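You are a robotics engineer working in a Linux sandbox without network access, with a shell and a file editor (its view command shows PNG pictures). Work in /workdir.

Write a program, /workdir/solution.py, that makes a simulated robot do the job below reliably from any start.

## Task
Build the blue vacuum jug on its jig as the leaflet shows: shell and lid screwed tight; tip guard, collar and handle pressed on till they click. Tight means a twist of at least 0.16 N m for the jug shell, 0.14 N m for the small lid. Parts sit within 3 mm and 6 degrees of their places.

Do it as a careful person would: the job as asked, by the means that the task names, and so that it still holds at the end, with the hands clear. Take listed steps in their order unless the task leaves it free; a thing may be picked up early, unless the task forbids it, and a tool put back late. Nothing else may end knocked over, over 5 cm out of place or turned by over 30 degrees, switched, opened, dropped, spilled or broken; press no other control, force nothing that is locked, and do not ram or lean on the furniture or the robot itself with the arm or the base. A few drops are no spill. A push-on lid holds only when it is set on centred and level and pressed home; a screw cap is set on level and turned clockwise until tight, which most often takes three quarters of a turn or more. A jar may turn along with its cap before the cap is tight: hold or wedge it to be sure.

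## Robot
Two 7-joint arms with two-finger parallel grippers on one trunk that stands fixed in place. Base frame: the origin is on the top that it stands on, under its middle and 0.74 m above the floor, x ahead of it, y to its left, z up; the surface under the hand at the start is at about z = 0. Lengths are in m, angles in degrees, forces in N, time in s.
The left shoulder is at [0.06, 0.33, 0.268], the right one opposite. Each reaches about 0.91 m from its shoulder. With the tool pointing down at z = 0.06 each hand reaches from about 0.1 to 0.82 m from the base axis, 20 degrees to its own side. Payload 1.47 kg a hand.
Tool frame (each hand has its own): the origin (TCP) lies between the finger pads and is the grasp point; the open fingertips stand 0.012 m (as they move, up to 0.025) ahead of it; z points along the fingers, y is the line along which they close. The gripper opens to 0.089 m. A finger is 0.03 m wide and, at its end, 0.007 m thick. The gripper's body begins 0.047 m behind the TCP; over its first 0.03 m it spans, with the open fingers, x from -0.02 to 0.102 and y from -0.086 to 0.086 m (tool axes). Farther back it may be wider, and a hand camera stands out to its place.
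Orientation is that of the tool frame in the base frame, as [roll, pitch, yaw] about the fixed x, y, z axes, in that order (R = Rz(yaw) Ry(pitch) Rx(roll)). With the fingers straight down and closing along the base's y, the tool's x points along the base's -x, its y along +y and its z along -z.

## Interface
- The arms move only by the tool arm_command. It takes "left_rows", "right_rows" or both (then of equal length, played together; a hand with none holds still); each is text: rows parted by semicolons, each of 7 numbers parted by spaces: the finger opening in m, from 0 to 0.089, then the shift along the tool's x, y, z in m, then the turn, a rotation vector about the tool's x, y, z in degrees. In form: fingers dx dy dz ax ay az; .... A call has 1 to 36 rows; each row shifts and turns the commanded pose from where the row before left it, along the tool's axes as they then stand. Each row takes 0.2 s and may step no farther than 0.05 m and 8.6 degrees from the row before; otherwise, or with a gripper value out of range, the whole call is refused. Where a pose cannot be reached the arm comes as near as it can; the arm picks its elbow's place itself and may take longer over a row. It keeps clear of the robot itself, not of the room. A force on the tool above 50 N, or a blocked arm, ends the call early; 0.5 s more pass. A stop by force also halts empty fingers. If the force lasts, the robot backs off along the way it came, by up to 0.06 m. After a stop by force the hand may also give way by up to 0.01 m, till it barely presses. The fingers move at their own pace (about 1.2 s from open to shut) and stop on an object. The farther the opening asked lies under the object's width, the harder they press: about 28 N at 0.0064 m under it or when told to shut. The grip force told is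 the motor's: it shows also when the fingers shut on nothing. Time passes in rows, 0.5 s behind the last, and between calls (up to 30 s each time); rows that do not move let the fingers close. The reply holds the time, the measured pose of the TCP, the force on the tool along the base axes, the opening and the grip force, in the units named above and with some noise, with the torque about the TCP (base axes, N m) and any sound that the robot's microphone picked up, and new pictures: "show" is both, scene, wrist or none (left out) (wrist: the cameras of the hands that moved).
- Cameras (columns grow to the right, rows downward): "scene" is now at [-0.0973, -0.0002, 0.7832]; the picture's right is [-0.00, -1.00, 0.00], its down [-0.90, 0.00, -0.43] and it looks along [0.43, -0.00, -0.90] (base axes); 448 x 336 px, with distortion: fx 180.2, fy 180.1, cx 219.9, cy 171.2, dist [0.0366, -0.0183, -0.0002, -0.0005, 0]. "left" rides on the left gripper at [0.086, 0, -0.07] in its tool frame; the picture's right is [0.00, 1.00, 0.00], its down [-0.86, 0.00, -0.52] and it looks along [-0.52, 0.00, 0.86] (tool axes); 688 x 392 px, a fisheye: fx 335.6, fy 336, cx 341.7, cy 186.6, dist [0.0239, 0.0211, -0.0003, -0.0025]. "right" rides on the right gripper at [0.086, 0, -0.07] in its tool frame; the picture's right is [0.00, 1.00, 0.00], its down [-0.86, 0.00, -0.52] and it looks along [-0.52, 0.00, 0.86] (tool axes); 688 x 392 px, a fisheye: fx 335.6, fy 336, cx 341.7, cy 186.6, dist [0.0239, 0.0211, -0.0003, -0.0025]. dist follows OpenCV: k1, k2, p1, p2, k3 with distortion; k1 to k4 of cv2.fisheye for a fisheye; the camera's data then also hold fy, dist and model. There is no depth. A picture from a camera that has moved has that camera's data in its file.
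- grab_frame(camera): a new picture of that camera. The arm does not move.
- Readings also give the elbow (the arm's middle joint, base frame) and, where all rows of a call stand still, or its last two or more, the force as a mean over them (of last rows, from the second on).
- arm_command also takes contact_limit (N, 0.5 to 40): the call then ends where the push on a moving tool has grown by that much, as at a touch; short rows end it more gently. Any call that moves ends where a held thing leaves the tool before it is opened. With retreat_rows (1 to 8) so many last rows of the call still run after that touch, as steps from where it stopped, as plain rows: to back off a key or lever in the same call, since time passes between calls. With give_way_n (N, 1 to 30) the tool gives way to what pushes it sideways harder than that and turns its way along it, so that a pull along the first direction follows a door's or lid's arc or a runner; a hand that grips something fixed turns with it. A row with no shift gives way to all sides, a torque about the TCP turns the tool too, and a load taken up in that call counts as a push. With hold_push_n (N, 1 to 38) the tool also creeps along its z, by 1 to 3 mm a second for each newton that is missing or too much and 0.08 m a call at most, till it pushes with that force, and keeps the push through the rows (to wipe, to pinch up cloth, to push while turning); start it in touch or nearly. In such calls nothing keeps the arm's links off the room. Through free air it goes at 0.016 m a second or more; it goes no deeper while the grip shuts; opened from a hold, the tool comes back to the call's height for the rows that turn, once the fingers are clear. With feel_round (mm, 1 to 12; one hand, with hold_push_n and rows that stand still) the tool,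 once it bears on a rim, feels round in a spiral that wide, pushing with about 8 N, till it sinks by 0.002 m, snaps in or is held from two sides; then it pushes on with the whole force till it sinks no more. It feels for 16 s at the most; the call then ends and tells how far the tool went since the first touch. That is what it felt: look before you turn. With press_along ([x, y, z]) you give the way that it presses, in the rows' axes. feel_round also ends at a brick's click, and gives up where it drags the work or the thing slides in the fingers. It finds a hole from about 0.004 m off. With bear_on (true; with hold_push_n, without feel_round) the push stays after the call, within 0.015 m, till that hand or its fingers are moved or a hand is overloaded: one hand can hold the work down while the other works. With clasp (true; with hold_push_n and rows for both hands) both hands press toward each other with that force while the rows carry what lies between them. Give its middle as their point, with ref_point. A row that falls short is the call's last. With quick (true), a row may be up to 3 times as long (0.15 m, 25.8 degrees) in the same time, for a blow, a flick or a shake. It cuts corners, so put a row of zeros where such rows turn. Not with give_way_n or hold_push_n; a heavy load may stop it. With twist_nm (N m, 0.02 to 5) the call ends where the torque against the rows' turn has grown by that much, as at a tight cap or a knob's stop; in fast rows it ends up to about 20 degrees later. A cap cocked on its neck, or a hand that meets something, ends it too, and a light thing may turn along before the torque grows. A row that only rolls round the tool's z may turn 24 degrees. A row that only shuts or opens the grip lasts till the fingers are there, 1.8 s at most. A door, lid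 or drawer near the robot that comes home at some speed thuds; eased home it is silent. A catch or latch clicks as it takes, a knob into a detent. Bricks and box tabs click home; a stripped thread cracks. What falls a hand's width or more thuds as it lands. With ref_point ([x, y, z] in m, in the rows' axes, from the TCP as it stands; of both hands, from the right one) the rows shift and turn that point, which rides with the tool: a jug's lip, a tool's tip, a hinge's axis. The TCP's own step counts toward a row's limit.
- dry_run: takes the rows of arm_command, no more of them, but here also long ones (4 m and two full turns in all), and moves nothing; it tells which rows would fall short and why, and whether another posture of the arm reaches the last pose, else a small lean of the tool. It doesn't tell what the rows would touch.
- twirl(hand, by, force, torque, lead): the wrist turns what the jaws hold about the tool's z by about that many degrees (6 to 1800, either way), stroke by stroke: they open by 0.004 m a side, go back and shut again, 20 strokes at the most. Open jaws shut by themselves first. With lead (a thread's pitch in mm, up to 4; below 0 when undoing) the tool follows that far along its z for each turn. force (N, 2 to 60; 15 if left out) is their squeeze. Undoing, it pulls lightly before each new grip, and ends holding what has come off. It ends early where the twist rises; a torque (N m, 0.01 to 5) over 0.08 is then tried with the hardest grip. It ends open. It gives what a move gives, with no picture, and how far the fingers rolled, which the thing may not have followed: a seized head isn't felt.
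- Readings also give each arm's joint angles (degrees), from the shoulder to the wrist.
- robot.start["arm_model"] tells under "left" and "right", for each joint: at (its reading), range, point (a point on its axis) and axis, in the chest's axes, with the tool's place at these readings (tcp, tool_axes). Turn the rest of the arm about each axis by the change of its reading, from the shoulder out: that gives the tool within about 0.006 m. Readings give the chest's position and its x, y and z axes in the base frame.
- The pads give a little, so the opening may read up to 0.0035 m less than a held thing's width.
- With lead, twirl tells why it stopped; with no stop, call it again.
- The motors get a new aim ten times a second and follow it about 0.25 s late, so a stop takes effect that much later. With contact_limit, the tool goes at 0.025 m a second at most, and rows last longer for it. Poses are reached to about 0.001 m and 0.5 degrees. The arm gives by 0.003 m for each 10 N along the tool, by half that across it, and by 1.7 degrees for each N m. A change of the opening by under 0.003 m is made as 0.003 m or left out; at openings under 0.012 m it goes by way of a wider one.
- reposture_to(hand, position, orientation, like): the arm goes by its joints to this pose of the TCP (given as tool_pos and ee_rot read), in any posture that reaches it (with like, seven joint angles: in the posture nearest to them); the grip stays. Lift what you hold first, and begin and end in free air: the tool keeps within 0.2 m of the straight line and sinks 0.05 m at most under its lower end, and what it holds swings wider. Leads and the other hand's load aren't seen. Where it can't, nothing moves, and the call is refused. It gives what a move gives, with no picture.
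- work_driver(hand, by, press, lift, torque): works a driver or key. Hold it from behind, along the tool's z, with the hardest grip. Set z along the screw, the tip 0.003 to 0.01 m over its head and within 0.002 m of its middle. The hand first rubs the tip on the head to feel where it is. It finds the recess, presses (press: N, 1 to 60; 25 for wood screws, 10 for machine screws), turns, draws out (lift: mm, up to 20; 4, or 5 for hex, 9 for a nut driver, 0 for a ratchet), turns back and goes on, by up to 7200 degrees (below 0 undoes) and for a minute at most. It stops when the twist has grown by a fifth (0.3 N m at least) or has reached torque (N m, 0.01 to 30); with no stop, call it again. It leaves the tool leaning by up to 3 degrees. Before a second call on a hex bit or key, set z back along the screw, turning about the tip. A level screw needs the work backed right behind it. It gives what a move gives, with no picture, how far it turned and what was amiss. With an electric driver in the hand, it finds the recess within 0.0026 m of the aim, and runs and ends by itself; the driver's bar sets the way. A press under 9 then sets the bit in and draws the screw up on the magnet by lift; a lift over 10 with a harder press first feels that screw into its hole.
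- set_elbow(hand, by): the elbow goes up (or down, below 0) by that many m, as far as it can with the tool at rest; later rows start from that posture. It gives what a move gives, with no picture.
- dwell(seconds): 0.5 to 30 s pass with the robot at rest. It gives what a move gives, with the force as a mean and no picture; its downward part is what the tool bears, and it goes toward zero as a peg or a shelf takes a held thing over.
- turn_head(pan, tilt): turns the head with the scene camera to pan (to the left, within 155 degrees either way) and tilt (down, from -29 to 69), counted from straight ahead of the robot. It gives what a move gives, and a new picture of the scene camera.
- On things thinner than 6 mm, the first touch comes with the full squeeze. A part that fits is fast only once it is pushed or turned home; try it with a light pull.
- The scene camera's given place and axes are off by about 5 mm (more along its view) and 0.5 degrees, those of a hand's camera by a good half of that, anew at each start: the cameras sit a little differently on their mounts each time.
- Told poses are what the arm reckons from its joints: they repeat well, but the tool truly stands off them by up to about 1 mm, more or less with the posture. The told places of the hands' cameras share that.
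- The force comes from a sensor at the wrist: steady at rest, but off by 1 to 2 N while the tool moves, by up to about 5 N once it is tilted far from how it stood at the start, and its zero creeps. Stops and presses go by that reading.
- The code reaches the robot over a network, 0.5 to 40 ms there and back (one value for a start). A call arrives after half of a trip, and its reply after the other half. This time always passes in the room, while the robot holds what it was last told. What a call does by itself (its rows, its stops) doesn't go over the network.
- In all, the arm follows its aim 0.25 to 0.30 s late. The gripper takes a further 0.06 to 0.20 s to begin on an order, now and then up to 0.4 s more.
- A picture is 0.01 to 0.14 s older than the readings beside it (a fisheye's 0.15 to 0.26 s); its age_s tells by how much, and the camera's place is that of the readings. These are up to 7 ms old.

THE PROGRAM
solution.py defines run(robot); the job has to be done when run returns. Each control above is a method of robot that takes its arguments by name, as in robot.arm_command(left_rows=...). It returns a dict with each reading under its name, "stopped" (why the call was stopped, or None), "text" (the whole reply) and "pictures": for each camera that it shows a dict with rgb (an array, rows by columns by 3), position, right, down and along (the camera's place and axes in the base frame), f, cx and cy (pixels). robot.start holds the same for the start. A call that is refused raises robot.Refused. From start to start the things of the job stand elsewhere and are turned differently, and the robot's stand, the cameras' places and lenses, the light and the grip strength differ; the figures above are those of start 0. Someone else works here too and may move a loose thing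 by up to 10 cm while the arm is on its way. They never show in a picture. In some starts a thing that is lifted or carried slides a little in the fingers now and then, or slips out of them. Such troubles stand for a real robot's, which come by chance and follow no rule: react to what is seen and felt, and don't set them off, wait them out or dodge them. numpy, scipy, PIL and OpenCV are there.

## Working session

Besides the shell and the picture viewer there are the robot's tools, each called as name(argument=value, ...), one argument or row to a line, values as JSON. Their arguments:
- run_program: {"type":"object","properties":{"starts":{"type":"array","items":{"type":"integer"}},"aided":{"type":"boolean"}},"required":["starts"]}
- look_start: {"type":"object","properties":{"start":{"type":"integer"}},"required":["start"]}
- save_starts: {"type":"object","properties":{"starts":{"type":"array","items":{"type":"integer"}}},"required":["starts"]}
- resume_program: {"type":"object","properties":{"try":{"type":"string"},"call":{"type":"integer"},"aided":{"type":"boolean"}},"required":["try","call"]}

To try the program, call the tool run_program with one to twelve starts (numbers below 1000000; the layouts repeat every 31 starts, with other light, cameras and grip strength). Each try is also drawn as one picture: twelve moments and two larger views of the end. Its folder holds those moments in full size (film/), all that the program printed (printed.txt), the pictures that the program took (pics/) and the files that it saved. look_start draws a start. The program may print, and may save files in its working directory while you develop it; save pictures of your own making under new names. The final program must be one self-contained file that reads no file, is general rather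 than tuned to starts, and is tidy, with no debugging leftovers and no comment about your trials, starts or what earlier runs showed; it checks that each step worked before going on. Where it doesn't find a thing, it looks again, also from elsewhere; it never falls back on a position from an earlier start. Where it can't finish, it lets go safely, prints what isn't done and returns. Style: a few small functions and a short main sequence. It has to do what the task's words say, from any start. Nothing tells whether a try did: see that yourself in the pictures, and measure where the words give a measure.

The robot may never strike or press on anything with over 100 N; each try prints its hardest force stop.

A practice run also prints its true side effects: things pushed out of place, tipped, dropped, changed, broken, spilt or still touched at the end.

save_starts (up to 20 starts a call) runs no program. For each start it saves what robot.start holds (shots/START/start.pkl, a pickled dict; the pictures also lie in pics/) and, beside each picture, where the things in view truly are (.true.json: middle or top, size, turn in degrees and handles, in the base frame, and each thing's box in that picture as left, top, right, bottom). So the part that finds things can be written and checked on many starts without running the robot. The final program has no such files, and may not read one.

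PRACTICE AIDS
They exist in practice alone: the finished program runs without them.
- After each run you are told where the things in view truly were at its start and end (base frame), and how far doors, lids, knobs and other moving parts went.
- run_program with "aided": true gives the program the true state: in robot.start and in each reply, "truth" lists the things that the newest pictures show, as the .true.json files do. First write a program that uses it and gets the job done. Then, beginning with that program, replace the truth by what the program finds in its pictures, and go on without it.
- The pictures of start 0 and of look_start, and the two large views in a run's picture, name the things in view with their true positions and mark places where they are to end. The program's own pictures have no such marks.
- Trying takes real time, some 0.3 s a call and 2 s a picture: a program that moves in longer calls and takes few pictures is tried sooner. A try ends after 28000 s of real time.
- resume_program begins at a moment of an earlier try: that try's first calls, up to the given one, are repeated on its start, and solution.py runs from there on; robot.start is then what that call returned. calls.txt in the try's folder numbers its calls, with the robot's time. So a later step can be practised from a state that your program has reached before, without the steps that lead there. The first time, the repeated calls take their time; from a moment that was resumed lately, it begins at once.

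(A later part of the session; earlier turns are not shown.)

```bash
cd /workdir && cat src/5_cell.py src/7_work.py
```

```text
# ---------------------------------------------------------------- the work cell

SEARCH_ORDER = [JIG, LEAFLET, SHELL, GASKET, RING, STRAINER, LID, COLLAR, CAP, CUSHION, GUARD, STAND, LINER, CUP]
OVERVIEWS = [(0.30, 0.10), (0.30, -0.10), (0.30, 0.38), (0.30, -0.34), (0.47, 0.36), (0.17, 0.12), (0.47, -0.34),
             (0.36, 0.50), (0.17, -0.14), (0.42, 0.0), (0.55, 0.44), (0.55, -0.44), (0.20, 0.48), (0.20, -0.48)]
TILES, TILE = list(itertools.product((0.12, 0.36, 0.58), (-0.46, -0.15, 0.15, 0.46))), np.array([0.16, 0.16, 0.015])
HEAD_POLE = cylinder(Pose([-0.01, 0, 0]), 0.06, 0, 0.9)
HALF_BENCH = 0.63


class Cell:
    """The robot with its latest readings, and where the things on its bench are known to be. `in_work` is the part
    whose place would be in doubt after a trouble, and `engaged` the one whose thread has taken."""

    def __init__(self, robot):
        self.robot, self.readings = robot, dict(robot.start)
        self.arms = [Arm(self, "left"), Arm(self, "right")]
        self.where, self.last = {}, {}
        self.missing = set(SEARCH_ORDER)
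        self.built, self.in_work, self.engaged = [], None, None
        self.heard = ""
        centres, radii = self.arms[0].chain.balls(self.arms[0].joints[None], hand_balls(OPEN))
        self.wall = max(HALF_BENCH - 0.1, (centres[..., 1] + radii).max() + 0.01)

    def call(self, name, **arguments):
        reply = getattr(self.robot, name)(**arguments)
        self.readings.update(reply)
        self.heard += "".join(line for line in reply["text"].splitlines() if line.startswith("heard"))
        return reply

    def enter(self, thing, pose):
        """Note where a thing is. The handle and its stand tell each other's places."""
        self.where[thing] = pose
        self.missing.discard(thing)
        if thing is STAND:
            self.where[HANDLE] = pose @ ON_STAND
        elif thing is HANDLE and abs(pose.p[2]) < 0.003 and pose.tilt < 3:
            self.where[STAND] = STAND.settled(pose @ ON_STAND.inverse())

    def lose(self, thing):
        """The thing is no longer known to be where it was."""
        if thing in self.where:
            self.last[thing] = self.where.pop(thing)
        self.missing.add(thing)

    def other(self, arm):
        return self.arms[arm is self.arms[0]]

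    def solids(self, skip=(), where=None):
        """What an arm has to keep clear of. While things are missing, that is all the space they could fill."""
        solids = [thing.solid(pose) for thing, pose in (where or self.where).items() if thing not in skip]
        wall = self.where[JIG].p[1] + HALF_BENCH if JIG in self.where else self.wall
        solids += [HEAD_POLE, lambda points: wall - points[..., 1]]
        if self.missing:
            span = max(thing.span for thing in self.missing) + 0.01
            solids += [cylinder(self.where[part], 0.05, 0, part.shape.height + span) for part in self.built]
            solids.append(lambda points: points[..., 2] - span)
        return solids

    def blinds(self, but):
        return [thing.solid(pose) for thing, pose in self.where.items() if thing is not but]

    def park(self, arm):
        rests = [Pose([x, y * arm.outward, 0.36], tool_down(0)) for x, y in ((0.33, 0.36), (0.38, 0.30))]
        if not any(norm(arm.pose.p - rest.p) < 0.01 or arm.go([[rest]]) for rest in rests):
            raise Trouble(f"the {arm.side} arm finds no way to its rest")

    def overview(self, spot, views):
        """Add a picture from above that spot to the views, if a hand gets there."""
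        arm = self.arms[bool(spot[1] < 0)]
        self.park(self.other(arm))
        for lean in (-31, -15, -45):
            tools = [tool_down(yaw, lean) for yaw in (0, 180)]
            if arm.go([[Pose([*spot, 0] - R @ CAMERA.apply(0.45 * UP), R)] for R in tools]):
                views.append(arm.look())
                for thing in self.where:
                    self.mark(thing, views[-1:])
                return

    def search(self, things, least):
        """Look from above one spot after another, `least` of them at least, till the things are found."""
        views = []
        for spot in OVERVIEWS:
            self.overview(spot, views)
            if len(views) >= least and self.identify(things, views):
                break
        for arm in self.arms:
            self.park(arm)
        if not self.missing.isdisjoint([JIG, LEAFLET]):
            raise Trouble("the jig or the leaflet is not found")

    def mark(self, thing, views):
        for view in views:
            if thing is LEAFLET:
                view.blinds.append(thing.solid(self.where[thing]))
            elif thing is not CUP:
                view.claim(thing.shape, self.where[thing])

    def hints(self, thing):
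        """Places worth a look for a thing that others may hide: the cup under the liner, the leaflet behind the jig."""
        if thing is CUP and LINER in self.where:
            return [Pose(self.where[LINER].p * [1, 1, 0])]
        if thing is LEAFLET and JIG in self.where:
            return [Pose(self.where[JIG].p + [0.19, aside, 0]) for aside in (-0.08, 0, 0.08)]
        return []

    def identify(self, things, views):
        """Enter those of the missing things that the views show; tells whether that was all of them."""
        for thing in [thing for thing in things if thing in self.missing]:
            hints = self.hints(thing)
            pose = find(thing, views, hints)
            if pose and min(norm((thing.middle(pose) - view.pose.p)[:2]) for view in views) > 0.2:
                self.overview(thing.middle(pose)[:2], views)
                pose = find(thing, views, hints)
            if pose:
                self.enter(thing, thing.settled(pose))
                self.mark(thing, views)
        return self.missing.isdisjoint(things)

    def masked_look(self, arm):
        """A picture in which the robot and the known things on the bench are left out."""
        view = arm.look(self.blinds(None))
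        view.claim(hand_shape(arm.width), arm.pose)
        for each in self.arms:
            view.claim(COLUMN, Pose(each.shoulder * [1, 1, 0]))
        for thing, pose in self.where.items():
            if thing not in (JIG, *self.built):
                (view.claim if thing.shape.height > 0.05 else view.discount)(thing.shape, pose)
        return view

    def look_around(self, point, distance):
        """Pictures of a place from up to four sides."""
        views, arms = [], sorted(self.arms, key=lambda arm: norm(arm.shoulder - point))
        for yaw in heading(point - arms[0].shoulder) + np.array([-135, -45, 45, 135]):
            tools = [tool_down(yaw + aside, lean) for lean in (0, -15) for aside in (0, -20, 20)]
            for arm, away in itertools.product(arms, distance + np.array([0, 0.05, 0.1, 0.18])):
                self.park(self.other(arm))
                if arm.go([[Pose(point - R @ CAMERA.apply([0, -0.1 * away, away]), R)] for R in tools]):
                    if arm.opening < OPEN:
                        arm.fingers(OPEN)
                    views.append(self.masked_look(arm))
                    break
        return views

    def scan(self, thing, middle, half, hints):
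        """The rating and the pose of what looks most like the thing, with its lowest point in a box."""
        views = self.look_around(middle + thing.span / 4 * UP, 0.2 + half[0] / 3)
        if len(views) < 2:
            return 0, None
        poses = [view.locate(thing, hint, 0.003) for hint in hints for view in views]
        poses += hunt(thing, views, np.maximum(middle - half, [-1, -1, 0]), middle + half)
        poses = [fit_all(thing.shape, pose, views) for pose in poses]
        solids = [*self.blinds(None), lambda points: points[..., 2]]
        return max(((rating(thing, pose, views, solids), pose) for pose in poses), key=lambda rated: rated[0])

    def recover(self, thing, places=()):
        """Hunt for a thing that may lie any way up: in the places given as (middle, half size, poses worth a try),
        then near where it last was, then all over the bench. What looks like it gets a closer look."""
        jig = self.where[JIG]
        last = thing.middle(self.last.get(thing, jig))[:2]
        spots = [last, *sorted(np.array(TILES) + [0, jig.p[1]], key=lambda spot: norm(spot - last))]
        best, found = 0.6 * thing.likely, None
        for middle, half, hints in [*places, *((np.append(spot, TILE[2]), TILE, []) for spot in spots)]:
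            score, pose = self.scan(thing, middle, half, hints)
            if score > 0.6 * thing.likely:
                lowest = thing.middle(pose) - thing.shape.depth(pose.R) * UP
                score, pose = self.scan(thing, lowest, np.array([0.015, 0.015, 0.006]), [pose])
            if score > best:
                best, found = score, pose
            if best > thing.likely:
                break
        for arm in self.arms:
            self.park(arm)
        if not found:
            raise Trouble(f"the {thing.name} is not found")
        self.enter(thing, thing.settled(found))

    def study_jig(self, arm, stations):
        """Pictures of the jig from the stations, each given as a heading and a height of the tool."""
        self.park(self.other(arm))
        jig, views = self.where[JIG], []
        for yaw, height in stations:
            yaw += heading(jig.p - arm.shoulder)
            for up in (0, 0.03, 0.08):
                if arm.go([[Pose(jig.p + (height + up) * UP, tool_down(yaw + d))] for d in (0, -20, 20)]):
                    views.append(arm.look(self.blinds(JIG)))
                    break
        return views

    def get_ready(self):
        """Find all things, and find out how each hand's camera sits on its mount."""
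        for arm in self.arms:
            arm.rise(0.38 - arm.pose.p[2])
        self.search([JIG, LEAFLET], least=2)
        views = {arm: self.study_jig(arm, [(-45, 0.2), (135, 0.2)]) for arm in self.arms}
        for arm in self.arms:
            arm.mount, self.where[JIG] = calibrate(views[arm], self.where[JIG])
        self.lose(LEAFLET)
        self.search(SEARCH_ORDER, least=4)
        for thing in [thing for thing in SEARCH_ORDER if thing in self.missing]:
            self.recover(thing)
        for arm in self.arms:
            views[arm] += self.study_jig(arm, [(90, 0.075), (-90, 0.075)])
            arm.mount, self.where[JIG] = calibrate(views[arm], self.where[JIG])


# ---------------------------------------------------------------- handling

def close_look(cell, arm, part, reach, spins=None):
    """Bring the part's pose up to date from a picture, if it is in sight."""
    view = arm.look(cell.blinds(part))
    if math.isnan(view.agreement(part.shape, cell.where[part])):
        return
    pose = view.locate(part, cell.where[part], reach, spins)
    if part is LINER and pose.tilt < 45:
        pose = view.fit(part.shape, pose, np.array([MM, MM, 2 * MM, 1, 1, 0]))
    else:
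        pose = Pose([*pose.p[:2], cell.where[part].p[2]], pose.R)
    if not view.agreement(part.shape, pose) > 0.8 * part.least(pose):
        raise Trouble("it is not where it was")
    cell.enter(part, pose)


def approach(cell, choices):
    """Go to a part by the first of the plans that works; returns the arm and the grip."""
    for arm, load, q in choices:
        arm.fingers(load.hold.opening)
        if arm.travel(q, cell.solids()):
            return arm, load
        cell.park(arm)
    raise Trouble("there is no way to it")


def take(cell, choices):
    """Go to a part, look at it from near by, grip it and lift it; returns the arm."""
    arm, load = approach(cell, choices)
    part, grip, cell.in_work = load.part, load.pose.inverse(), load.part
    planned = cell.where[part] @ grip
    close_look(cell, arm, part, 0.010, NEARLY if part is HANDLE else None)
    tool = cell.where[part] @ grip
    if norm(tool.p - planned.p) > 0.012 or (planned.inverse() @ tool).angle > 12:
        raise Trouble("it has moved")
    arm.move(tool.backed(0.055))
    if arm.move(tool.backed(0.003), step=0.01, contact_limit=8):
        raise Trouble("the fingers met something beside it")
    arm.settle(tool)
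    close_look(cell, arm, part, 0.003, [0])
    arm.settle(cell.where[part] @ grip)
    arm.grasp(load, cell.where[part])
    del cell.where[part]
    arm.load.sighting = Sighting(arm.look(cell.blinds(part)), part.shape, arm.load_pose)
    if part is not cell.engaged:
        lift(cell, arm)
    return arm


def lift(cell, arm):
    """Lift the load off what it is on: a hand's breadth off the bench, or clear of the jug."""
    step, place = STEP_OF[arm.load.part], arm.load_pose.p
    on_jug = norm((place - step.seats(cell.where[JIG])[0].p)[:2]) < 0.04
    arm.rise(0.016, step=0.004)
    arm.rise(max(0.044, (step.clear + 0.02 - place[2]) * on_jug), step=0.011)
    arm.check_grip()


def refit_load(arm, view):
    """See how far the part has slid, swung or rolled between the pads since it was taken; tells whether it is seen."""
    part, edges, tool = arm.load.part, arm.load.sighting, arm.pose
    pads, reach = tool.backed(0.006 - finger_reach(arm.width)), 60 if part.tumbled else 24
    swung = [pads @ Pose(R=turn("y", angle)) @ pads.inverse() @ arm.load_pose for angle in range(-reach, reach + 1)]
    drops = np.array([drop * MM / 2 * down for drop in range(-4, 25) for down in (tool.R[:, 2], -UP)])
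    play = np.array([0.3 * MM, 0.3 * MM, MM, 0.1, 0.1, 0.1])
    poses = [arm.load_pose, view.fit(edges, arm.load_pose, play, pads),
             view.fit(edges, view.slide(edges, swung, drops), play + [0, 0, 0, 0, 1, 0], pads)]
    shares = np.nan_to_num([view.agreement(edges, pose, 0.1) for pose in poses])
    pose = poses[np.argmax(shares > max(shares) - (0.04 if part.tumbled else 0.12))]
    if part in (COLLAR, LID):
        pose = view.slide(edges, [pose @ Pose(R=turn("z", angle / 2)) for angle in range(-24, 25)], np.zeros((1, 3)))
    if max(shares) > 0.35:
        arm.load.pose = tool.inverse() @ pose
    return max(shares) > 0.35


def aim(arm, pose):
    """The tool's pose that brings the part in the hand to that pose."""
    return pose @ arm.load.pose.inverse()


def let_go(arm):
    if arm.load:
        arm.release()
    arm.withdraw()


def carry(arm, choices):
    """Bring the load above a spot of the first of the choices that has one in reach; returns that spot."""
    for spots in filter(None, choices):
        way = arm.go(putting(spots, arm.load), holder(arm.load.part, spots))
        if way:
            return way[1] @ arm.load.pose
    raise Trouble("there is no way to a free place")


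def put_down(cell, arm, choices):
    """Set the load down on the bench. If it is not seen to stand as it should, its place stays in doubt."""
    part, toppled = arm.load.part, arm.load.rest.p[2] > 0
    for _ in range(2):
        spot = carry(arm, choices)
        seen = refit_load(arm, arm.look())
        true = seen and (spot.inverse() @ arm.load_pose).angle < 8
        if true or not seen:
            break
    arm.settle(aim(arm, Pose(spot.p + 0.04 * UP, (spot if true else arm.load_pose).R)), arm.load.pose.p)
    arm.rise(-0.025, step=0.01, contact_limit=6)
    height = (lower_in if part is HANDLE and true else lower)(arm, spot, 0.003 if true else 0.02)
    let_go(arm)
    cell.where[part] = spot
    if true and height < 0.005 and not toppled:
        cell.in_work = None


def restage(cell, step):
    """Move a part to a better place on the bench; tells whether there was a way to."""
    choices, spots = restage_plans(cell, step)
    if choices:
        print(f"moving the {step.part.name} to a free place")
        put_down(cell, take(cell, choices), [spots])
    return bool(choices)


def line_up(cell, arm, step, seat):
    """The seat, corrected by where a picture shows the part that it is on."""
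    view = arm.look()
    if not refit_load(arm, view) or (Pose(R=seat.R.T) @ arm.load_pose).angle > 13:
        raise Trouble("it does not sit in the fingers as it did")
    view.blinds += [step.part.solid(arm.load_pose), *cell.blinds(step.base)]
    known = cell.where[step.base]
    seen = view.fit(step.base.shape, view.locate(step.base, known, 0.003, [0]), np.array([MM, MM, 0, 0, 0, 0]))
    if not view.agreement(step.base.shape, seen, 0.15) > 0.8 * step.base.plain:
        seen = known
    top = step.base.shape.height * UP
    return Pose([*(seen.apply(top) + step.beside * cell.where[JIG].R[:, 1])[:2], seat.p[2]], seat.R)


def bring_over(cell, arm, step):
    """Bring the load close above its seat, lined up with it; returns the seat."""
    way = arm.go(seating(cell, step, arm.load), [JIG, *cell.built])
    if not way:
        raise Trouble("there is no way to the jig")
    seat = (way[1] @ arm.load.pose).shifted((step.home - step.touch) * UP)
    arm.check_grip()
    for height in [step.clear + 0.015] + [step.touch + 0.012] * (step.part is SHELL):
        if arm.move(aim(arm, seat.shifted((height - step.home) * UP)), step=0.01, contact_limit=6):
            raise Trouble("it meets something on its way down")
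        seat = line_up(cell, arm, step, seat)
        arm.settle(aim(arm, seat.shifted((height - step.home - 0.008) * UP)), arm.load.pose.p)
    return seat


def inspect(cell, arm, step, seat):
    """Whether a picture shows the part where it should sit."""
    part, view = step.part, arm.look(cell.blinds(step.part))
    spins = part.headings if part is LID else NEARLY if len(part.headings) > 1 else [0]
    pose = fit_all(part.shape, view.locate(part, seat, 0.003, spins), [view])
    if part is LINER:  # it may lean a little on the cushion, which the gasket has to allow for
        cell.where[part] = Pose([*pose.p[:2], seat.p[2]], pose.R)
    return agreed(part, pose, [view]) > 0.8 * part.plain and step.sits(pose, seat, 0.003)


def put_on(cell, arm, step):
    """Bring the load home. A click or a tight thread shows that it is there; else a picture has to."""
    part = step.part
    seat = Pose([*arm.load_pose.p[:2], step.home]) if part is cell.engaged else bring_over(cell, arm, step)
    cell.heard = ""
    for action in step.actions:
        action(arm, step, seat)
    if step.fastens:
        cell.built.append(part)
    cell.where[part] = seat
    let_go(arm)
    if inspect(cell, arm, step, seat):
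        cell.built += [part] * (not step.fastens)
    elif step.fastens:
        print(f"the {part.name} is fast, though the picture does not show it quite in its place")
    else:
        raise Trouble("it is not seen in its place")


def empty_hand(cell, arm):
    """Set down what the hand still holds, unless that is fast on the jug, and draw the hand back from things."""
    if arm.holds() and arm.load.part not in (cell.engaged, *cell.built):
        step = STEP_OF[arm.load.part]
        if arm.load_pose.p[2] < step.clear + 0.02:
            lift(cell, arm)
        put_down(cell, arm, [goals(cell, step, upright) for upright in (True, False)])
    if arm.load or arm.room(arm.joints[None], cell.solids())[0] < 0.02:
        let_go(arm)


def clear_hands(cell):
    """Bring both hands to their rests, empty. A part that was still in work is no longer known to be anywhere."""
    for arm in cell.arms:
        empty_hand(cell, arm)
    if cell.in_work not in (None, *cell.built):
        cell.lose(cell.in_work)
    cell.in_work = None
    for arm in sorted(cell.arms, key=lambda arm: arm.pose.p[2]):
        cell.park(arm)


def find_again(cell, step):
    """Hunt for a part, first on the jug if it was lost there. A loose part may have fallen into its place."""
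    part, seat = step.part, step.seats(cell.where[JIG])[0]
    half = np.array([0.04, 0.04, (step.clear + 0.02 - step.home) / 2])
    middle = seat.p + (half[2] + part.shape.middle[2] - part.shape.depth(seat.R)) * UP
    near = cell.last[part].p[2] > 0.01 and norm((cell.last[part].p - seat.p)[:2]) < 0.08
    cell.recover(part, [(middle, half, [seat])] * bool(near))
    if not step.fastens and step.sits(cell.where[part], seat, 0.006):
        cell.built.append(part)


def make_room(cell, step):
    """Move a later part that would be out of reach at its turn; tells whether there was one."""
    return any(not seat_plans(cell, later, 1) and restage(cell, later) for later in STEPS[STEPS.index(step) + 1:])


def work_on(cell, step):
    """Put the part on, or else move it to where that can be done from."""
    choices = seat_plans(cell, step)
    if choices:
        put_on(cell, take(cell, choices), step)
    elif not restage(cell, step):
        raise Trouble("no arm can reach it")


def install(cell, step):
    """Work on a step till it is done. After a trouble the hands are cleared and what is in doubt is looked for."""
    troubles = []
    for attempt in range(20):
        try:
            clear_hands(cell)
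            for each in [each for each in STEPS if each.part in cell.missing]:
                find_again(cell, each)
            if step.part in cell.built:
                return
            if attempt > 8 or not make_room(cell, step):
                work_on(cell, step)
        except Trouble as trouble:
            troubles.append(f"{(cell.in_work or step.part).name}: {trouble}")
            print(troubles[-1])
            if troubles.count(troubles[-1]) == 4:
                break
    raise Trouble(f"the {step.part.name} does not go on")


def stand_down(cell):
    """Leave both hands empty and clear of the work. What can go nowhere else is set down where it is."""
    for _ in range(3):
        try:
            return clear_hands(cell)
        except Trouble as trouble:
            print(f"the hands are not clear: {trouble}")
        for arm in cell.arms:
            if arm.load:
                with contextlib.suppress(Trouble):
                    arm.rise(-arm.load_pose.p[2], contact_limit=4)
                    let_go(arm)


def run(robot):
    cell = Cell(robot)
    try:
        cell.get_ready()
        for step in STEPS:
            install(cell, step)
    except Trouble as trouble:
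        print(f"giving up: {trouble}")
    stand_down(cell)
    left = [step.part.name for step in STEPS if step.part not in cell.built]
    print("not done: " + ", ".join(left) if left else "the jug is built")
```

```bash
cd /workdir && cat src/6_steps.py
```

```text
# ---------------------------------------------------------------- the leaflet's steps

TIGHT = 0.32
PAD_SPOTS = [(0, 0.008), (0, 0.005), (0.008, 0.006), (-0.008, 0.006), (0.011, 0.004), (-0.011, 0.004)]


@dataclass(eq=False)
class Hold:
    """A way to grip a part, in its own frame: the fingertips go down to `tips`, where it is `width` wide."""
    tips: float
    width: float
    squeeze: float = 0.007
    along: float = 0.0
    aside: float = 0.0
    yaws: tuple = range(0, 360, 10)
    leans: tuple = (0, 20, -20, 35, -35, -50)

    @property
    def opening(self):
        return min(OPEN, self.width + 0.013)

    def tool(self, yaw, lean, aside=0.0):
        """The tool's pose on the part. A leaning pad holds it near its lowest corner."""
        R = tool_down(yaw, lean)
        corner = 0.015 * np.sign(lean) * R[:, 0]
        beyond = (corner + 0.012 * R[:, 2]) * [1, 1, 0] * (0.6 if abs(lean) < 40 else 1)
        place = [self.along, 0, self.tips] + aside * R[:, 1] + beyond
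        return Pose(place - corner - finger_reach(self.width) * R[:, 2], R)

    def loads(self, part, leans):
        hand = hand_balls(self.width)[PADS:]
        tools = [self.tool(*way) for way in itertools.product(self.yaws, leans, {self.aside, -self.aside})]
        return [Load(part, self, tool.inverse(), (180 - tool.tilt) / 30) for tool in tools
                if gap(hand, tool, [part.shape.distance]) > 0]

    def headroom(self, tool):
        """How far the hand stays above the bench while its fingers shut."""
        tips = tool.p[2] + tool.R[2] @ [0, 0, finger_reach(self.width)]
        corner = tips - abs(tool.R[2, :2]) @ [0.015, self.opening / 2 + 0.007]
        return min(corner, gap(hand_balls(self.opening)[PADS:], tool, [lambda points: points[:, 2]]) - 0.003)

    def landing(self, part, tool):
        """The most upright pose in which the part can be let go on the bench, with the tool at that pose on it."""
        axis = np.cross(UP, tool.R[:, 2])
        for tilt in range(0, 180, 5):
            R = Rotation.from_rotvec(tilt * axis / (norm(axis) + 1e-9), degrees=True).as_matrix()
            rest = Pose(max(0, part.shape.depth(R) - R[2] @ part.shape.middle) * UP, R)
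            if (rest @ tool).tilt > 120 and self.headroom(rest @ tool) > -0.003:
                return rest.shifted(max(0, -self.headroom(rest @ tool)) * UP)
        return rest

    def pinches(self, part, pose, solids):
        """Grips from all sides for a part that has tumbled to that pose, if need be with a corner of the pads."""
        hand, shut = hand_balls(self.opening), hand_balls(self.width) - [0, 0, 0, 2.5 * MM]
        for yaw, lean in itertools.product(self.yaws, range(-175, 180, 10)):
            R = tool_down(yaw, lean)
            point = [self.along, 0, min(self.tips + 0.004, part.shape.height - MM)] + self.aside * R[:, 1]
            for edge, depth in PAD_SPOTS if (pose.R @ R)[2, 2] < -0.45 and abs((pose.R @ R)[2, 1]) < 0.4 else ():
                tool = Pose(point + R @ [edge, 0, depth - finger_reach(self.width)], R)
                if (self.headroom(pose @ tool) > 0 and gap(hand, pose @ tool, solids) > 0.002
                        and gap(shut, tool, [part.shape.distance]) > 0):
                    rest = self.landing(part, tool)
                    awkward = (360 - (pose @ tool).tilt - (rest @ tool).tilt) / 30 + abs(edge) / 0.005
                    yield Load(part, self, tool.inverse(), rest.tilt / 4 + awkward, rest)


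def lower(arm, pose, depth):
    """Lower the load gently, to `depth` under that pose at most; returns how far above the pose it came to bear."""
    height = math.inf
    while 0.003 < arm.load_pose.p[2] - pose.p[2] < height - 0.001 or height == math.inf:
        height = arm.load_pose.p[2] - pose.p[2]
        arm.rise(-height - depth, step=0.003, contact_limit=4)
    arm.check_grip()
    return arm.load_pose.p[2] - pose.p[2]


def lower_in(arm, pose, depth):
    """Lower the load to that pose; where it bears too high, lift it and try again a little aside."""
    above, heights = arm.aimed, []
    for aside in sorted(square(0.002, MM), key=norm)[:21]:
        if heights:
            arm.rise(above.p[2] - arm.aimed.p[2])
            arm.move(above.shifted(aside))
        heights.append(lower(arm, pose, depth))
        if heights[-1] < max(0.0045, max(heights) - 0.005):
            return heights[-1]
    raise Trouble(f"it stays {min(heights) / MM:.0f} mm too high")


def set_on(arm, step, seat):
    lower_in(arm, seat.shifted((step.touch - step.home) * UP), step.touch - step.home + MM)


def stir_on(arm, step, seat):
    """A ring swings between the pads where it catches, so it is led down over the rim in small circles."""
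    lower(arm, seat.shifted((step.touch - step.home) * UP), 0)
    centre, rounds = arm.aimed, np.tile(circle(1.5 * MM, 0, 6), (6, 1))[:35]
    arm.follow([centre.shifted(aside - 0.2 * MM * k * UP) for k, aside in enumerate([*rounds, np.zeros(3)])])
    lower(arm, seat, MM)


def drop_onto_hexagon(arm, step, seat):
    """Turn the cap under a light push till its socket takes the jig's hexagon."""
    for _ in range(2):
        if arm.load_pose.p[2] > step.home + 2.5 * MM:
            arm.twist(seat.p, 66, rate=3, hold_push_n=5, twist_nm=0.12)
            arm.ease()
    if arm.load_pose.p[2] > step.home + 2.5 * MM:
        raise Trouble("it does not drop onto the hexagon")


def clicks(arm, sink):
    """Push harder and harder till there is a click, or till the hand has sunk that far without one."""
    try:
        arm.press(43, lambda sunk: "snap" in arm.cell.heard or sunk > sink)
    except Trouble:
        if "snap" not in arm.cell.heard:  # the jolt of a click may trip the force stop
            raise
    return "snap" in arm.cell.heard


def touch_top(arm, step, seat):
    """Let go of the part and set the fingertips on its top."""
    opening, along = step.pushed_by
    top = Pose(seat.apply([along, 0, step.part.shape.height + finger_reach(opening)]), tool_down(arm.pose.yaw))
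    arm.release()
    arm.rise(top.p[2] + 0.016 - arm.pose.p[2], step=0.006)
    arm.fingers(opening)
    arm.settle(top.shifted(0.014 * UP))
    arm.rise(-0.015, step=0.004, contact_limit=4)
    return top


def press_top(arm, step, seat):
    touch_top(arm, step, seat)
    if not clicks(arm, 0.005):
        raise Trouble("it does not click")


def press(arm, step, seat):
    """Push the part home in the grip. Where it slides in the fingers instead, push on its top."""
    if not clicks(arm, 0.003):
        press_top(arm, step, seat)


def tamp(arm, step, seat):
    """A soft ring slides in the light grip where it drags, so it is pushed down from above."""
    touch_top(arm, step, seat)
    arm.press(10, lambda sunk: sunk > 0.012)


def screw(arm, step, seat):
    """Turn it clockwise by half turns till it is tight."""
    arm.cell.engaged = step.part
    for _ in range(7):
        slack = arm.reading("moment")[2]
        stiff = arm.twist(seat.p, np.clip(110 - arm.wound, 12, 180), hold_push_n=5, twist_nm=0.1)
        while stiff and abs(arm.reading("moment")[2] - slack) < TIGHT and arm.wound < 150:
            arm.twist(seat.p, 2, hold_push_n=5)
        if abs(arm.reading("moment")[2] - slack) >= TIGHT:
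            if arm.load_pose.p[2] > step.home + 2 * MM:
                raise Trouble("it is stiff before it is down")
            arm.ease()
            return
        arm.ease()
        regrip(arm, step, seat)
    raise Trouble("it does not get tight")


def regrip(arm, step, seat):
    """Let go, turn the hand back by half a turn above the part, and grip it again."""
    pose = Pose([*seat.p[:2], arm.load_pose.p[2]], turn("z", arm.load_pose.yaw))
    load = Load(step.part, step.hold, step.hold.tool(arm.pose.yaw + 180 - pose.yaw, 0).inverse())
    arm.release()
    arm.rise(0.024)
    arm.twist(arm.aimed.p, -180, rate=15)
    arm.settle(pose @ load.pose.inverse())
    arm.grasp(load, pose)


@dataclass(eq=False)
class Step:
    """How a part goes on. Its underside is clear of the jug above `clear`, first bears on it at `touch` and ends at
    `home`. It is lined up with `base`, held with one of the `leans` and brought home by the `actions`. `spare` is
    a second hold, good only for moving it about the bench. `pushed_by` is the opening of the fingers that push on its
    top, and where along it they do."""
    part: Thing
    hold: Hold
    clear: float
    touch: float
    home: float
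    base: Thing
    actions: tuple = (set_on,)
    leans: tuple = (0,)
    beside: float = 0.0
    headings: tuple = range(0, 360, 30)
    spare: Hold = None
    pushed_by: tuple = (0.0, 0.0)

    def seats(self, jig):
        return [jig @ Pose([0, self.beside, self.home], turn("z", yaw)) for yaw in self.headings]

    @property
    def fastens(self):
        return self.actions[-1] in (press, press_top, screw)

    def sits(self, pose, seat, play):
        """Whether the pose is the seat's, with that much play to the sides."""
        off = self.part.middle(pose) - self.part.middle(seat)
        turned = self.part in (COLLAR, HANDLE) and abs(wrap(pose.yaw - seat.yaw)) > 6
        return norm(off[:2]) < play and abs(off[2]) < 0.003 and pose.tilt < 6 and not turned


COARSE = range(0, 360, 20)
BESIDE_LUGS = (-40, -20, 0, 20, 40, 140, 160, 180, 200, 220)
NECK_LEANS = (0, 20, -20, 45, -45, 70, -70, 90, -90)
STEPS = [
    Step(CAP, Hold(0.0125, 0.0796), 0.018, 0.017, 0.012, JIG, (set_on, drop_onto_hexagon)),
    Step(GUARD, Hold(0.004, 0.0148), 0.032, 0.023, 0.0225, CAP, (set_on, press)),
    Step(CUSHION, Hold(0.003, 0.0348, squeeze=0.0018), 0.034, 0.0345, 0.022, CAP, (stir_on, tamp),
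         pushed_by=(0.019, 0)),
    Step(LINER, Hold(0.122, 0.038, yaws=COARSE, leans=NECK_LEANS), 0.034, 0.026, 0.026, CAP, leans=NECK_LEANS,
         spare=Hold(0.040, 0.0696, leans=(90, -90, 75, -75))),
    Step(GASKET, Hold(0.005, 0.008, squeeze=0.005, aside=0.0175, leans=(20, -20, 35, -35)), 0.162, 0.154, 0.1535,
         LINER, leans=(20, -20)),
    Step(SHELL, Hold(0.124, 0.0508, yaws=COARSE, leans=NECK_LEANS), 0.165, 0.029, 0.024, JIG, (set_on, screw),
         spare=Hold(0.082, 0.083, leans=(90, -90))),
    Step(RING, Hold(0, 0.0608), 0.165, 0.163, 0.144, SHELL, (stir_on,)),
    Step(COLLAR, Hold(0.018, 0.058, yaws=BESIDE_LUGS), 0.165, 0.150, 0.149, SHELL, (set_on, press), headings=[-90],
         pushed_by=(0.046, 0)),
    Step(HANDLE, Hold(0.1055, 0.0149, along=0.010, yaws=(0, 180), leans=(0,)), 0.081, 0.068, 0.068, COLLAR,
         (set_on, press_top), beside=0.0572, headings=[-90], pushed_by=(0, 0.009),
         spare=Hold(0.078, 0.008, squeeze=0.008, along=-0.023, yaws=(90, 270))),
    Step(STRAINER, Hold(0.037, 0.041), 0.185, 0.1465, 0.129, COLLAR, spare=Hold(0.010, 0.0267)),
    Step(LID, Hold(0.017, 0.059, yaws=BESIDE_LUGS), 0.185, 0.1763, 0.1723, COLLAR, (set_on, screw), headings=[-90],
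         spare=Hold(0.003, 0.042)),
]
STEP_OF = {step.part: step for step in STEPS}


# ---------------------------------------------------------------- planning

def taking(tool):
    return [tool.backed(0.06), tool, tool.shifted(0.06 * UP)]


def seating(cell, step, load):
    """Ways to bring the load onto the jug: from above, to the first touch, and on through a first turn."""
    ways, turns = [], (25, 50, 75) if step.part in (CAP, SHELL, LID) else ()
    for seat in step.seats(cell.where[JIG]):
        down = seat.shifted((step.touch - step.home) * UP) @ load.pose.inverse()
        above = down.shifted((step.clear + 0.04 - step.touch) * UP)
        ways.append([above, down, *(down.spun(-angle, seat.p) for angle in turns)])
    return ways


def putting(spots, load):
    """Ways to set the load down on one of the spots, turned any way."""
    return [taking(spot.spun(yaw, load.part.middle(spot)) @ load.rest @ load.pose.inverse())[::-1]
            for spot in spots for yaw in range(0, 360, 360 if load.part is HANDLE else 30)]


def plans(cell, loads, onward, skip=(), where=None, count=5):
    """(arm, load, posture) for the best ways to take a part such that one of the ways `onward(load)` is open."""
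    grips = [(load, (where or cell.where)[load.part] @ load.pose.inverse()) for load in loads]
    grips = [(load, taking(tool)) for load, tool in grips if tool.tilt > 115 and load.hold.headroom(tool) > -MM]
    if not grips:
        return []
    loads, ways = zip(*grips)
    part, opening = loads[0].part, loads[0].hold.opening
    near = cell.solids([part, STAND] if loads[0].hold is STEP_OF[HANDLE].hold else [part], where)
    picks = [(cost + loads[i].cost, arm, i, q) for arm in cell.arms for cost, i, q in arm.options(ways, near, opening)]
    found, tried = [], set()
    for cost, arm, i, q in sorted(picks, key=lambda pick: pick[0]):
        if (arm, i) in tried or len(found) == count or len(tried) == 40:
            continue
        tried.add((arm, i))
        rest = arm.options(onward(loads[i]), cell.solids([part, *skip], where), opening, loads[i])
        if rest and arm.route(q, cell.solids((), where)):
            found.append((cost + rest[0][0], arm, loads[i], q))
    return [plan[1:] for plan in sorted(found, key=lambda plan: plan[0])]


def seat_plans(cell, step, count=5, lying_at=None):
    """Plans to take the part straight to the jug, for when all steps before it are done."""
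    before = {earlier.part: earlier.seats(cell.where[JIG])[0] for earlier in STEPS[:STEPS.index(step)]}
    where = {**cell.where, **before, step.part: lying_at or cell.where[step.part]}
    return plans(cell, step.hold.loads(step.part, step.leans), lambda load: seating(cell, step, load), [JIG, *before],
                 where, count)


def free_places(cell, part):
    """Places on the bench, first those where the hand has the most room."""
    jig = cell.where[JIG]
    places = bench_grid([(0.16, 0.5), (max(-0.5, jig.p[1] - 0.5), 0.55)], 0, 0.02).reshape(-1, 3)
    solids = cell.solids([part]) + [cylinder(jig, 0.09, 0, 0.2)]
    solids += [cylinder(Pose(arm.shoulder), 0.11, -0.3, 0) for arm in cell.arms]
    room = np.min([solid(places) for solid in solids], 0)
    scores = np.minimum(room, 0.14) - 0.08 * norm(places - jig.p)
    scores[room < part.shape.radius + 0.02] = -1
    while scores.max() > -1:
        place = places[scores.argmax()]
        scores[norm(places - place) < 0.10] = -1
        yield place


def goals(cell, step, upright):
    """Poses in which to set a part down, upright or lying. The liner and the handle need their holders to stand."""
    part = step.part
    if upright and part in HOLDERS:
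        return [cell.where[HOLDERS[part][0]] @ HOLDERS[part][1]]
    if not upright and not part.tumbled:
        return []
    rest = Pose() if upright else part.tumbled[0][0]
    spots = (Pose(place - part.middle(rest) * [1, 1, 0]) @ rest for place in free_places(cell, part))
    return list(itertools.islice((spot for spot in spots if not upright or seat_plans(cell, step, 1, spot)), 5))


def holder(part, spots):
    """The thing that a part is set into at those spots, if any."""
    return HOLDERS[part][:1] if part in HOLDERS and spots[0].tilt < 45 else ()


def restagings(cell, step):
    """The grips by which a part may be moved and whether it is to end upright, the better ones first."""
    part, pose = step.part, cell.where[step.part]
    yield step.hold.loads(part, step.hold.leans), True
    for hold in filter(None, (step.hold, step.spare)):
        if not part.tumbled:
            most = 1 if part is HANDLE else max(pose.tilt - 20, 30)
            yield [load for load in hold.pinches(part, pose, cell.solids([part])) if load.rest.tilt < most], True
        elif pose.tilt > 45:
            yield hold.loads(part, hold.leans), False


def restage_plans(cell, step):
    """Plans to move a part to a better place, as upright as can be done, and the poses to aim for."""
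    for loads, upright in restagings(cell, step):
        spots = goals(cell, step, upright)
        found = spots and plans(cell, loads, lambda load: putting(spots, load), holder(step.part, spots))
        if found:
            return found, spots
    return [], []
```

```bash
cd /workdir && cat dev/harness.py dev/inject.py dev/wrapper.py dev/res.sh dev/lg.sh dev/lc.sh dev/lk.py dev/sub.py dev/st.py
```

```text
"""dev wrapper: logs calls, keeps pictures and states"""
import sys,os,pickle,time,traceback,functools
sys.path.insert(0,'/workdir/dev')
import jug
from jug import *
np.set_printoptions(precision=4,suppress=True,linewidth=200)
HAND=['left']; T0=time.time(); N=[0]; PICS=[]; TRUTH={}
NM={CAP:'small base cap',GUARD:'tip guard',CUSHION:'rubber cushion',LINER:'glass liner',GASKET:'neck gasket',SHELL:'jug shell',RING:'trim ring',COLLAR:'spout collar',STRAINER:'short strainer',LID:'small lid',HANDLE:'jug handle'}
ALL={t.name:t for t in [*SEARCH_ORDER,HANDLE]}
def log(*a): print(f'{N[0]:3d} {time.time()-T0:4.0f}s',*a,file=open('log.txt','a'))
TROUBLES=[]; LIMIT=[8]
def _print(*a):
    log('PRINT',*a); print(*a)
    if 'moving' not in a[0] and 'giving' not in a[0] and ':' in a[0]: TROUBLES.append(a[0])
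    if 'not found' in a[0] or TROUBLES.count(a[0])>=3 or len(TROUBLES)>LIMIT[0]: raise SystemError('dev abort')
jug.print=_print
def fmt(p): return 'None' if p is None else f'{(p.p*1000).round(1)} t{p.tilt:.1f} y{p.yaw:.1f}'
def vs(th,p):
    t=TRUTH.get(NM.get(th))
    if t is None or p is None: return ''
    c=np.array(t['centre']); m=th.middle(p)
    if th is HANDLE: m=p.apply([0,0,0.0645])
    return f"| err {((m-c)*1000).round(1)} truth t{t['tilt']} y{t['yaw']}"
_call=Cell.call
def call(s,name,**kw):
    try: r=_call(s,name,**kw)
    except s.robot.Refused as e: log('   REFUSED',name,kw.get('position'),np.round(kw.get('like',0)),e); raise
    N[0]+=1
    h=HAND[0]=kw.get('hand') or ('left' if 'left_rows' in kw else 'right' if 'right_rows' in kw else HAND[0])
    extra=[l for l in r['text'].split('\n') if not l.startswith(('t:','left','right','chest','head','stops so'))]
    rows=kw.get(h+'_rows','')
    log('   .',name[:3],h[0],rows.count(';')+1,{k:v for k,v in kw.items() if not k.endswith('rows') and k not in('like','position','orientation','hand')} or '',r.get('t'),r.get(h+'_tool_pos'),r.get(h+'_ee_rot'),'q7',r[h+'_joint angles'][6],'F',r.get(h+'_force'),'M',r.get(h+'_moment'),'w',r.get(h+'_grip_width'),r.get(h+'_gripper_force'),extra or '')
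    if r.get('pictures'):
        TRUTH.clear(); TRUTH.update({t['name']:t for t in r.get('truth') or []})
        p=dict(r['pictures'][h]); p['rgb']=cv2.imencode('.png',p['rgb'])[1]; a=s.arms[h=='right']
        os.makedirs('looks',exist_ok=True)
        pickle.dump(dict(pic=p,truth=dict(TRUTH),side=h,width=a.width,tool=a.pose,mount=a.mount,where={k.name:v for k,v in s.where.items()},load=a.load and (a.load.part.name,a.load.pose,a.load.sighting),built=[t.name for t in s.built],by=next(f.name for f in traceback.extract_stack()[::-1] if f.name not in('call','follow','wait','look'))),open(f'looks/{N[0]:04d}.pkl','wb'))
    return r
Cell.call=call
SHARES=[]
_ag=View.agreement
def ag(s,*a,**k):
    r=_ag(s,*a,**k); SHARES.append(round(float(r),2)); return r
View.agreement=ag
def wrap_(owner,name,after):
    f=getattr(owner,name)
    @functools.wraps(f)
    def g(*a,**k):
        SHARES.clear(); t=time.time()
        try: r=f(*a,**k)
        except Trouble as e: log(name,'TROUBLE',e,SHARES[-4:]); raise
        log(name,after(r,*a,**k)); return r
    setattr(owner,name,g)
wrap_(jug,'find',lambda r,th,v,h=():f'{th.name} n={len(v)} {fmt(r)} {[(round(float(d[0]),2),round(float(d[1]),2)) for d in jug.DEBUG]}' if hasattr(jug,'DEBUG') else f'{th.name} n={len(v)} {fmt(r)}')
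wrap_(jug,'calibrate',lambda r,v,j:f'n={len(v)} {fmt(r[0])} jig {fmt(r[1])} {SHARES[-4:]}')
wrap_(jug,'close_look',lambda r,c,a,p,*x:f'{p.name} {SHARES} {fmt(c.where.get(p))} {vs(p,c.where.get(p))}')
_rl=jug.refit_load
def rl(arm,view):
    b=arm.load.pose; SHARES.clear()
    try: return _rl(arm,view)
    finally:
        pt=arm.load.part; log('refit',pt.name,SHARES,'moved',((pt.middle(arm.load.pose)-pt.middle(b))*1000).round(1),Rotation.from_matrix(arm.load.pose.R@b.R.T).as_rotvec(degrees=True).round(1),vs(pt,arm.load_pose))
jug.refit_load=rl
wrap_(jug,'line_up',lambda r,c,a,s,seat:f'{SHARES[-1:]} {fmt(r)} shift {((r.p-seat.p)*1000).round(1)}')
wrap_(jug,'lower',lambda r,a,*x,**k:f'{r*1000:.1f}')
_fit=jug.fit_all; LAST=[None]
def fit(*a,**k): LAST[0]=_fit(*a,**k); return LAST[0]
jug.fit_all=fit
RATED=[]
_rt=jug.rating
def rt(*a): r=_rt(*a); RATED.append(round(float(r),2)); return r
jug.rating=rt
def scanned(r,c,th,m,h,hints):
    x=sorted(RATED)[::-1][:4]; RATED.clear(); return f'{th.name} at {m.round(2)} h{h[0]} {x} {fmt(r[1])} {vs(th,r[1])}'
wrap_(Cell,'scan',scanned)
wrap_(Cell,'recover',lambda r,c,th,*a:f'{th.name} {fmt(c.where[th])}')
wrap_(jug,'inspect',lambda r,c,a,s,seat:f'{s.part.name} {r} {SHARES} {fmt(seat.inverse()@LAST[0])} {vs(s.part,LAST[0])}')
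wrap_(jug,'restage',lambda r,c,s:f'{s.part.name} {r} {fmt(c.where.get(s.part))}')
_take=jug.take
def take(c,ch):
    a,l,q=ch[0]; log('take',l.part.name,a.side,'lean',round(180-l.pose.tilt),'rest',round(l.rest.tilt),round(l.rest.p[2]*1000),'cost',round(l.cost,1),q.round()); return _take(c,ch)
jug.take=take
def state(c): return dict(where={k.name:v for k,v in c.where.items()},built=[t.name for t in c.built],mounts=[a.mount for a in c.arms],n=N[0],model=c.robot.start['arm_model'],chest=c.robot.start['chest position'])
_install=jug.install
def install(c,step):
    log('=== STEP',step.part.name); pickle.dump(state(c),open(f'state_{N[0]}.pkl','wb'))
    return _install(c,step)
jug.install=install
class RB:
    def __init__(s,robot,S): s._r=robot; s.start={**robot.start,'arm_model':S['model'],'chest position':S['chest']}
    def __getattr__(s,n): return getattr(s._r,n)
def resume(robot,path):
    S=pickle.load(open(path,'rb')); N[0]=S['n']
    def ready(c):
        c.where={ALL[k]:v for k,v in S['where'].items()}; c.built=[ALL[k] for k in S['built']]; c.missing=set()
        for a,m in zip(c.arms,S['mounts']): a.mount=m; a.opening=a.width
    Cell.get_ready=ready; inst=jug.install
    jug.install=lambda c,s: None if s.part in c.built else inst(c,s)
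    go(RB(robot,S))
def go(robot):
    try: jug.run(robot)
    except Exception as e: log(traceback.format_exc()); print('EXC',repr(e)[:200])
    log('END')
"""full build in which parts are let go on purpose, to try the recovery"""
import sys; sys.path.insert(0,'/workdir/dev')
import harness
from harness import *
import jug
PLAN={}; RNG=[None]; LIMIT[0]=40
def drop(arm,moving):
    c=arm.cell; rng=RNG[0]; part=arm.load.part; ph=PLAN.pop(part)
    room=arm.room(arm.joints[None],c.solids())[0]; k=moving*float(room>0.035)
    v=k*turn('z',rng.uniform(0,360))@[rng.uniform(.003,.009),0,0.004]; w=k*rng.uniform(-4.5,4.5,3)
    poses=[nudged(arm.aimed,np.append(v*i,w*i)) for i in range(1,5)]
    steps=[a.inverse()@b for a,b in zip([arm.aimed,*poses],poses)]; op=min(OPEN,arm.load.hold.width+0.016)
    rows=[(arm.opening if i<1 else op,*s.p,*Rotation.from_matrix(s.R).as_rotvec(degrees=True)) for i,s in enumerate(steps)]
    harness.call(c,'arm_command',**{arm.side+'_rows':'; '.join(' '.join(f'{x:.6f}' for x in r) for r in rows)})
    harness.call(c,'dwell',seconds=2); arm.aimed=arm.pose; arm.opening=op
    log('DROP',part.name,ph,arm.load_pose.p.round(3),round(room,3))
    raise Trouble(f'injected {ph}')
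_lift=jug.lift
def lift(c,arm):
    _lift(c,arm)
    if PLAN.get(arm.load.part)=='lift': drop(arm,1)
jug.lift=lift
_bo=jug.bring_over
def bo(c,arm,step):
    r=_bo(c,arm,step)
    if PLAN.get(step.part) in('hover','travel'): drop(arm,0)
    return r
jug.bring_over=bo
def call(c,name,**kw):
    r=harness.call(c,name,**kw)
    if name=='reposture_to':
        arm=c.arms[kw['hand']=='right']
        if arm.load and PLAN.get(arm.load.part)=='travel' and not r['stopped'] and (arm.load_pose.p[2]>0.1 or RNG[0].random()<.4): arm.aimed=arm.pose; drop(arm,1)
    return r
Cell.call=call
_inst=jug.install; BENCH_MODE=[False]
def install(c,step):
    if not BENCH_MODE[0]:
        try: TROUBLES.clear(); return _inst(c,step)
        except (Trouble,SystemError) as e: log('FAILED',step.part.name,e); print('FAILED',step.part.name); raise Trouble('dev')
jug.install=install
def setup(robot,parts,phases):
    rng=RNG[0]=np.random.default_rng(int(robot.start['pictures']['scene']['rgb'].astype(int).sum()))
    for p in parts: PLAN[ALL[p]]=phases[rng.integers(len(phases))]
def go(robot,parts,phases,state=None):
    setup(robot,parts,phases); log('PLAN',{k.name:v for k,v in PLAN.items()})
    harness.resume(robot,state) if state else harness.go(robot)
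import sys; sys.path.insert(0,'/workdir/dev')
import harness
def run(robot): harness.go(robot)
#!/bin/sh
# usage: res.sh run call -> writes solution.py that resumes from this state
cat > /workdir/solution.py <<F
import sys; sys.path.insert(0,'/workdir/dev')
import harness
def run(robot): harness.resume(robot,'/workdir/runs/$1/state_$2.pkl')
F
#!/bin/sh
# usage: lg.sh run [from-step-pattern]  -> non-call lines of the log
f=$(ls -d /workdir/runs/$1*|head -1)/log.txt
grep -v "^ *[0-9]* *[0-9]*s  *\. " $f | grep -v "s find \|^    \|^  File\|calibrate" | cut -c1-${2:-200}
#!/bin/sh
# usage: lc.sh run from to  -> compact log between call numbers
f=$(ls -d /workdir/runs/$1*|head -1)/log.txt
awk -v a=$2 -v b=$3 '$1+0>=a && $1+0<=b && $2 ~ /s$/' $f | sed -E "s/ +[0-9]+s +\. / /; s/'//g; s/contact_limit/cl/; s/hold_push_n/hp/; s/give_way_n/gw/; s/\{show: wrist\}/LOOK/; s/, /,/g; s/stopped in row [0-9]+ \([a-z]+ hand\): //; s/the force on the tool changed.*/TOUCH/; s/; the commanded.*//; s/q7 /q/; s/ +/ /g" | cut -c1-${4:-190}
"""view the looks saved by the harness"""
import sys,pickle,glob,os
sys.path.insert(0,'/workdir/dev')
import jug
from jug import *
import base
np.set_printoptions(precision=4,suppress=True,linewidth=170)
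ALL={t.name:t for t in [*SEARCH_ORDER,HANDLE]}
def load(run,n):
    d=glob.glob(f'/workdir/runs/{run}*')[0]
    L=pickle.load(open(f'{d}/looks/{n:04d}.pkl','rb')); p=dict(L['pic']); p['rgb']=cv2.imdecode(p['rgb'],1)
    V=View(p,L['mount'],[hand_shape(L['width']).at(L['tool'])]); V.rgb=p['rgb']; V.L=L; V.tool=L['tool']; return V
def overlay(V,shape,pose,n=450,pad=1.15,gain=1.3,dots=True):
    pts,nr=V.trace(*V.outline(shape,pose)[:2]); allp=V.project(pose.apply(shape.edges(pose.inverse().apply(V.pose.p))[0]))
    lo,hi=allp.min(0),allp.max(0); m=(lo+hi)/2; s=n/((hi-lo).max()*pad+6)
    im=cv2.warpAffine(V.rgb,np.array([[s,0,n/2-s*m[0]],[0,s,n/2-s*m[1]]]),(n,n),flags=cv2.INTER_CUBIC); im=(255*(im/255.)**(1/gain)).astype(np.uint8)
    if len(pts) and dots:
        o=V.match(pts,nr,1.5)
        for p,k in zip((pts-m)*s+n/2,o): cv2.circle(im,(int(round(p[0])),int(round(p[1]))),1,(0,255,0) if abs(k)<1 else (255,0,255),-1)
    return im
def show(ims,n=3,f='m1'): base.save(f'/workdir/{f}.png',base.grid(ims,n))
def tpose(V,name,th):
    t=V.L['truth'][name]; return Pose(np.array(t['centre'])-th.shape.height/2*UP)
def masked(run,n):
    V=load(run,n); W={ALL[k]:v for k,v in V.L['where'].items()}; built=[ALL[k] for k in V.L.get('built',[])]
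    class A:
        width=V.L['width']; pose=V.tool
        def look(s,b): V.blinds+=b; return V
    c=Cell.__new__(Cell); c.where=W; c.built=built
    c.arms=[type('X',(),dict(shoulder=np.array([0.06,s,0.268]))) for s in (.33,-.33)]
    return c.masked_look(A()),c
def looks(run,a,b): return [n for n in sorted(int(f[:4]) for f in os.listdir(glob.glob(f'/workdir/runs/{run}*')[0]+'/looks')) if a<n<=b]
def full(V,shape=None,pose=None,s=0.6):
    im=(V.rgb*(0.45+0.55*V.free[...,None])).astype(np.uint8).copy()
    if shape is not None:
        pts,nr=V.trace(*V.outline(shape,pose)[:2])
        if len(pts):
            for p,k in zip(pts,V.match(pts,nr,1.5)): cv2.circle(im,(int(round(p[0])),int(round(p[1]))),0,(0,255,0) if abs(k)<1 else (255,0,255),-1)
    return cv2.resize(im,None,fx=s,fy=s,interpolation=cv2.INTER_AREA)
def sub(f,a,b):
    f=f if '/' in f else [p for p in __import__('glob').glob('/workdir/src/'+f+'*')][0]
    s=open(f).read(); assert s.count(a)==1,(f,a,s.count(a)); open(f,'w').write(s.replace(a,b))
"""rebuild a Cell from a harness state"""
from lk import *
class FR:
    class Refused(Exception): pass
    def __init__(s,S): s.start={**pickle.load(open('/workdir/shots/0/start.pkl','rb')),'arm_model':S['model'],'chest position':S['chest']}
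def setq(a,q,w=None):
    a.cell.readings[a.side+'_joint angles']=list(q); p,R=(x[0] for x in a.chain.forward(np.array([q],float))[:2])
    a.cell.readings[a.side+'_tool_pos']=p; a.cell.readings[a.side+'_ee_rot']=Rotation.from_matrix(R).as_euler('xyz',degrees=True); a.aimed=a.pose
    if w: a.cell.readings[a.side+'_grip_width']=w
def cellof(run,n):
    S=pickle.load(open(glob.glob(f'/workdir/runs/{run}*')[0]+f'/state_{n}.pkl','rb'))
    c=Cell(FR(S)); c.where={ALL[k]:v for k,v in S['where'].items()}; c.built=[ALL[k] for k in S['built']]; c.missing=set()
    for a,m in zip(c.arms,S['mounts']):
        a.mount=m; setq(a,a.chain.solve([Pose([0.33,0.36*a.outward,0.36],tool_down(0))],POSTURES[:1],50)[0][0])
    return c
def P(p,r): return Pose(p,turn('xyz',r))
```

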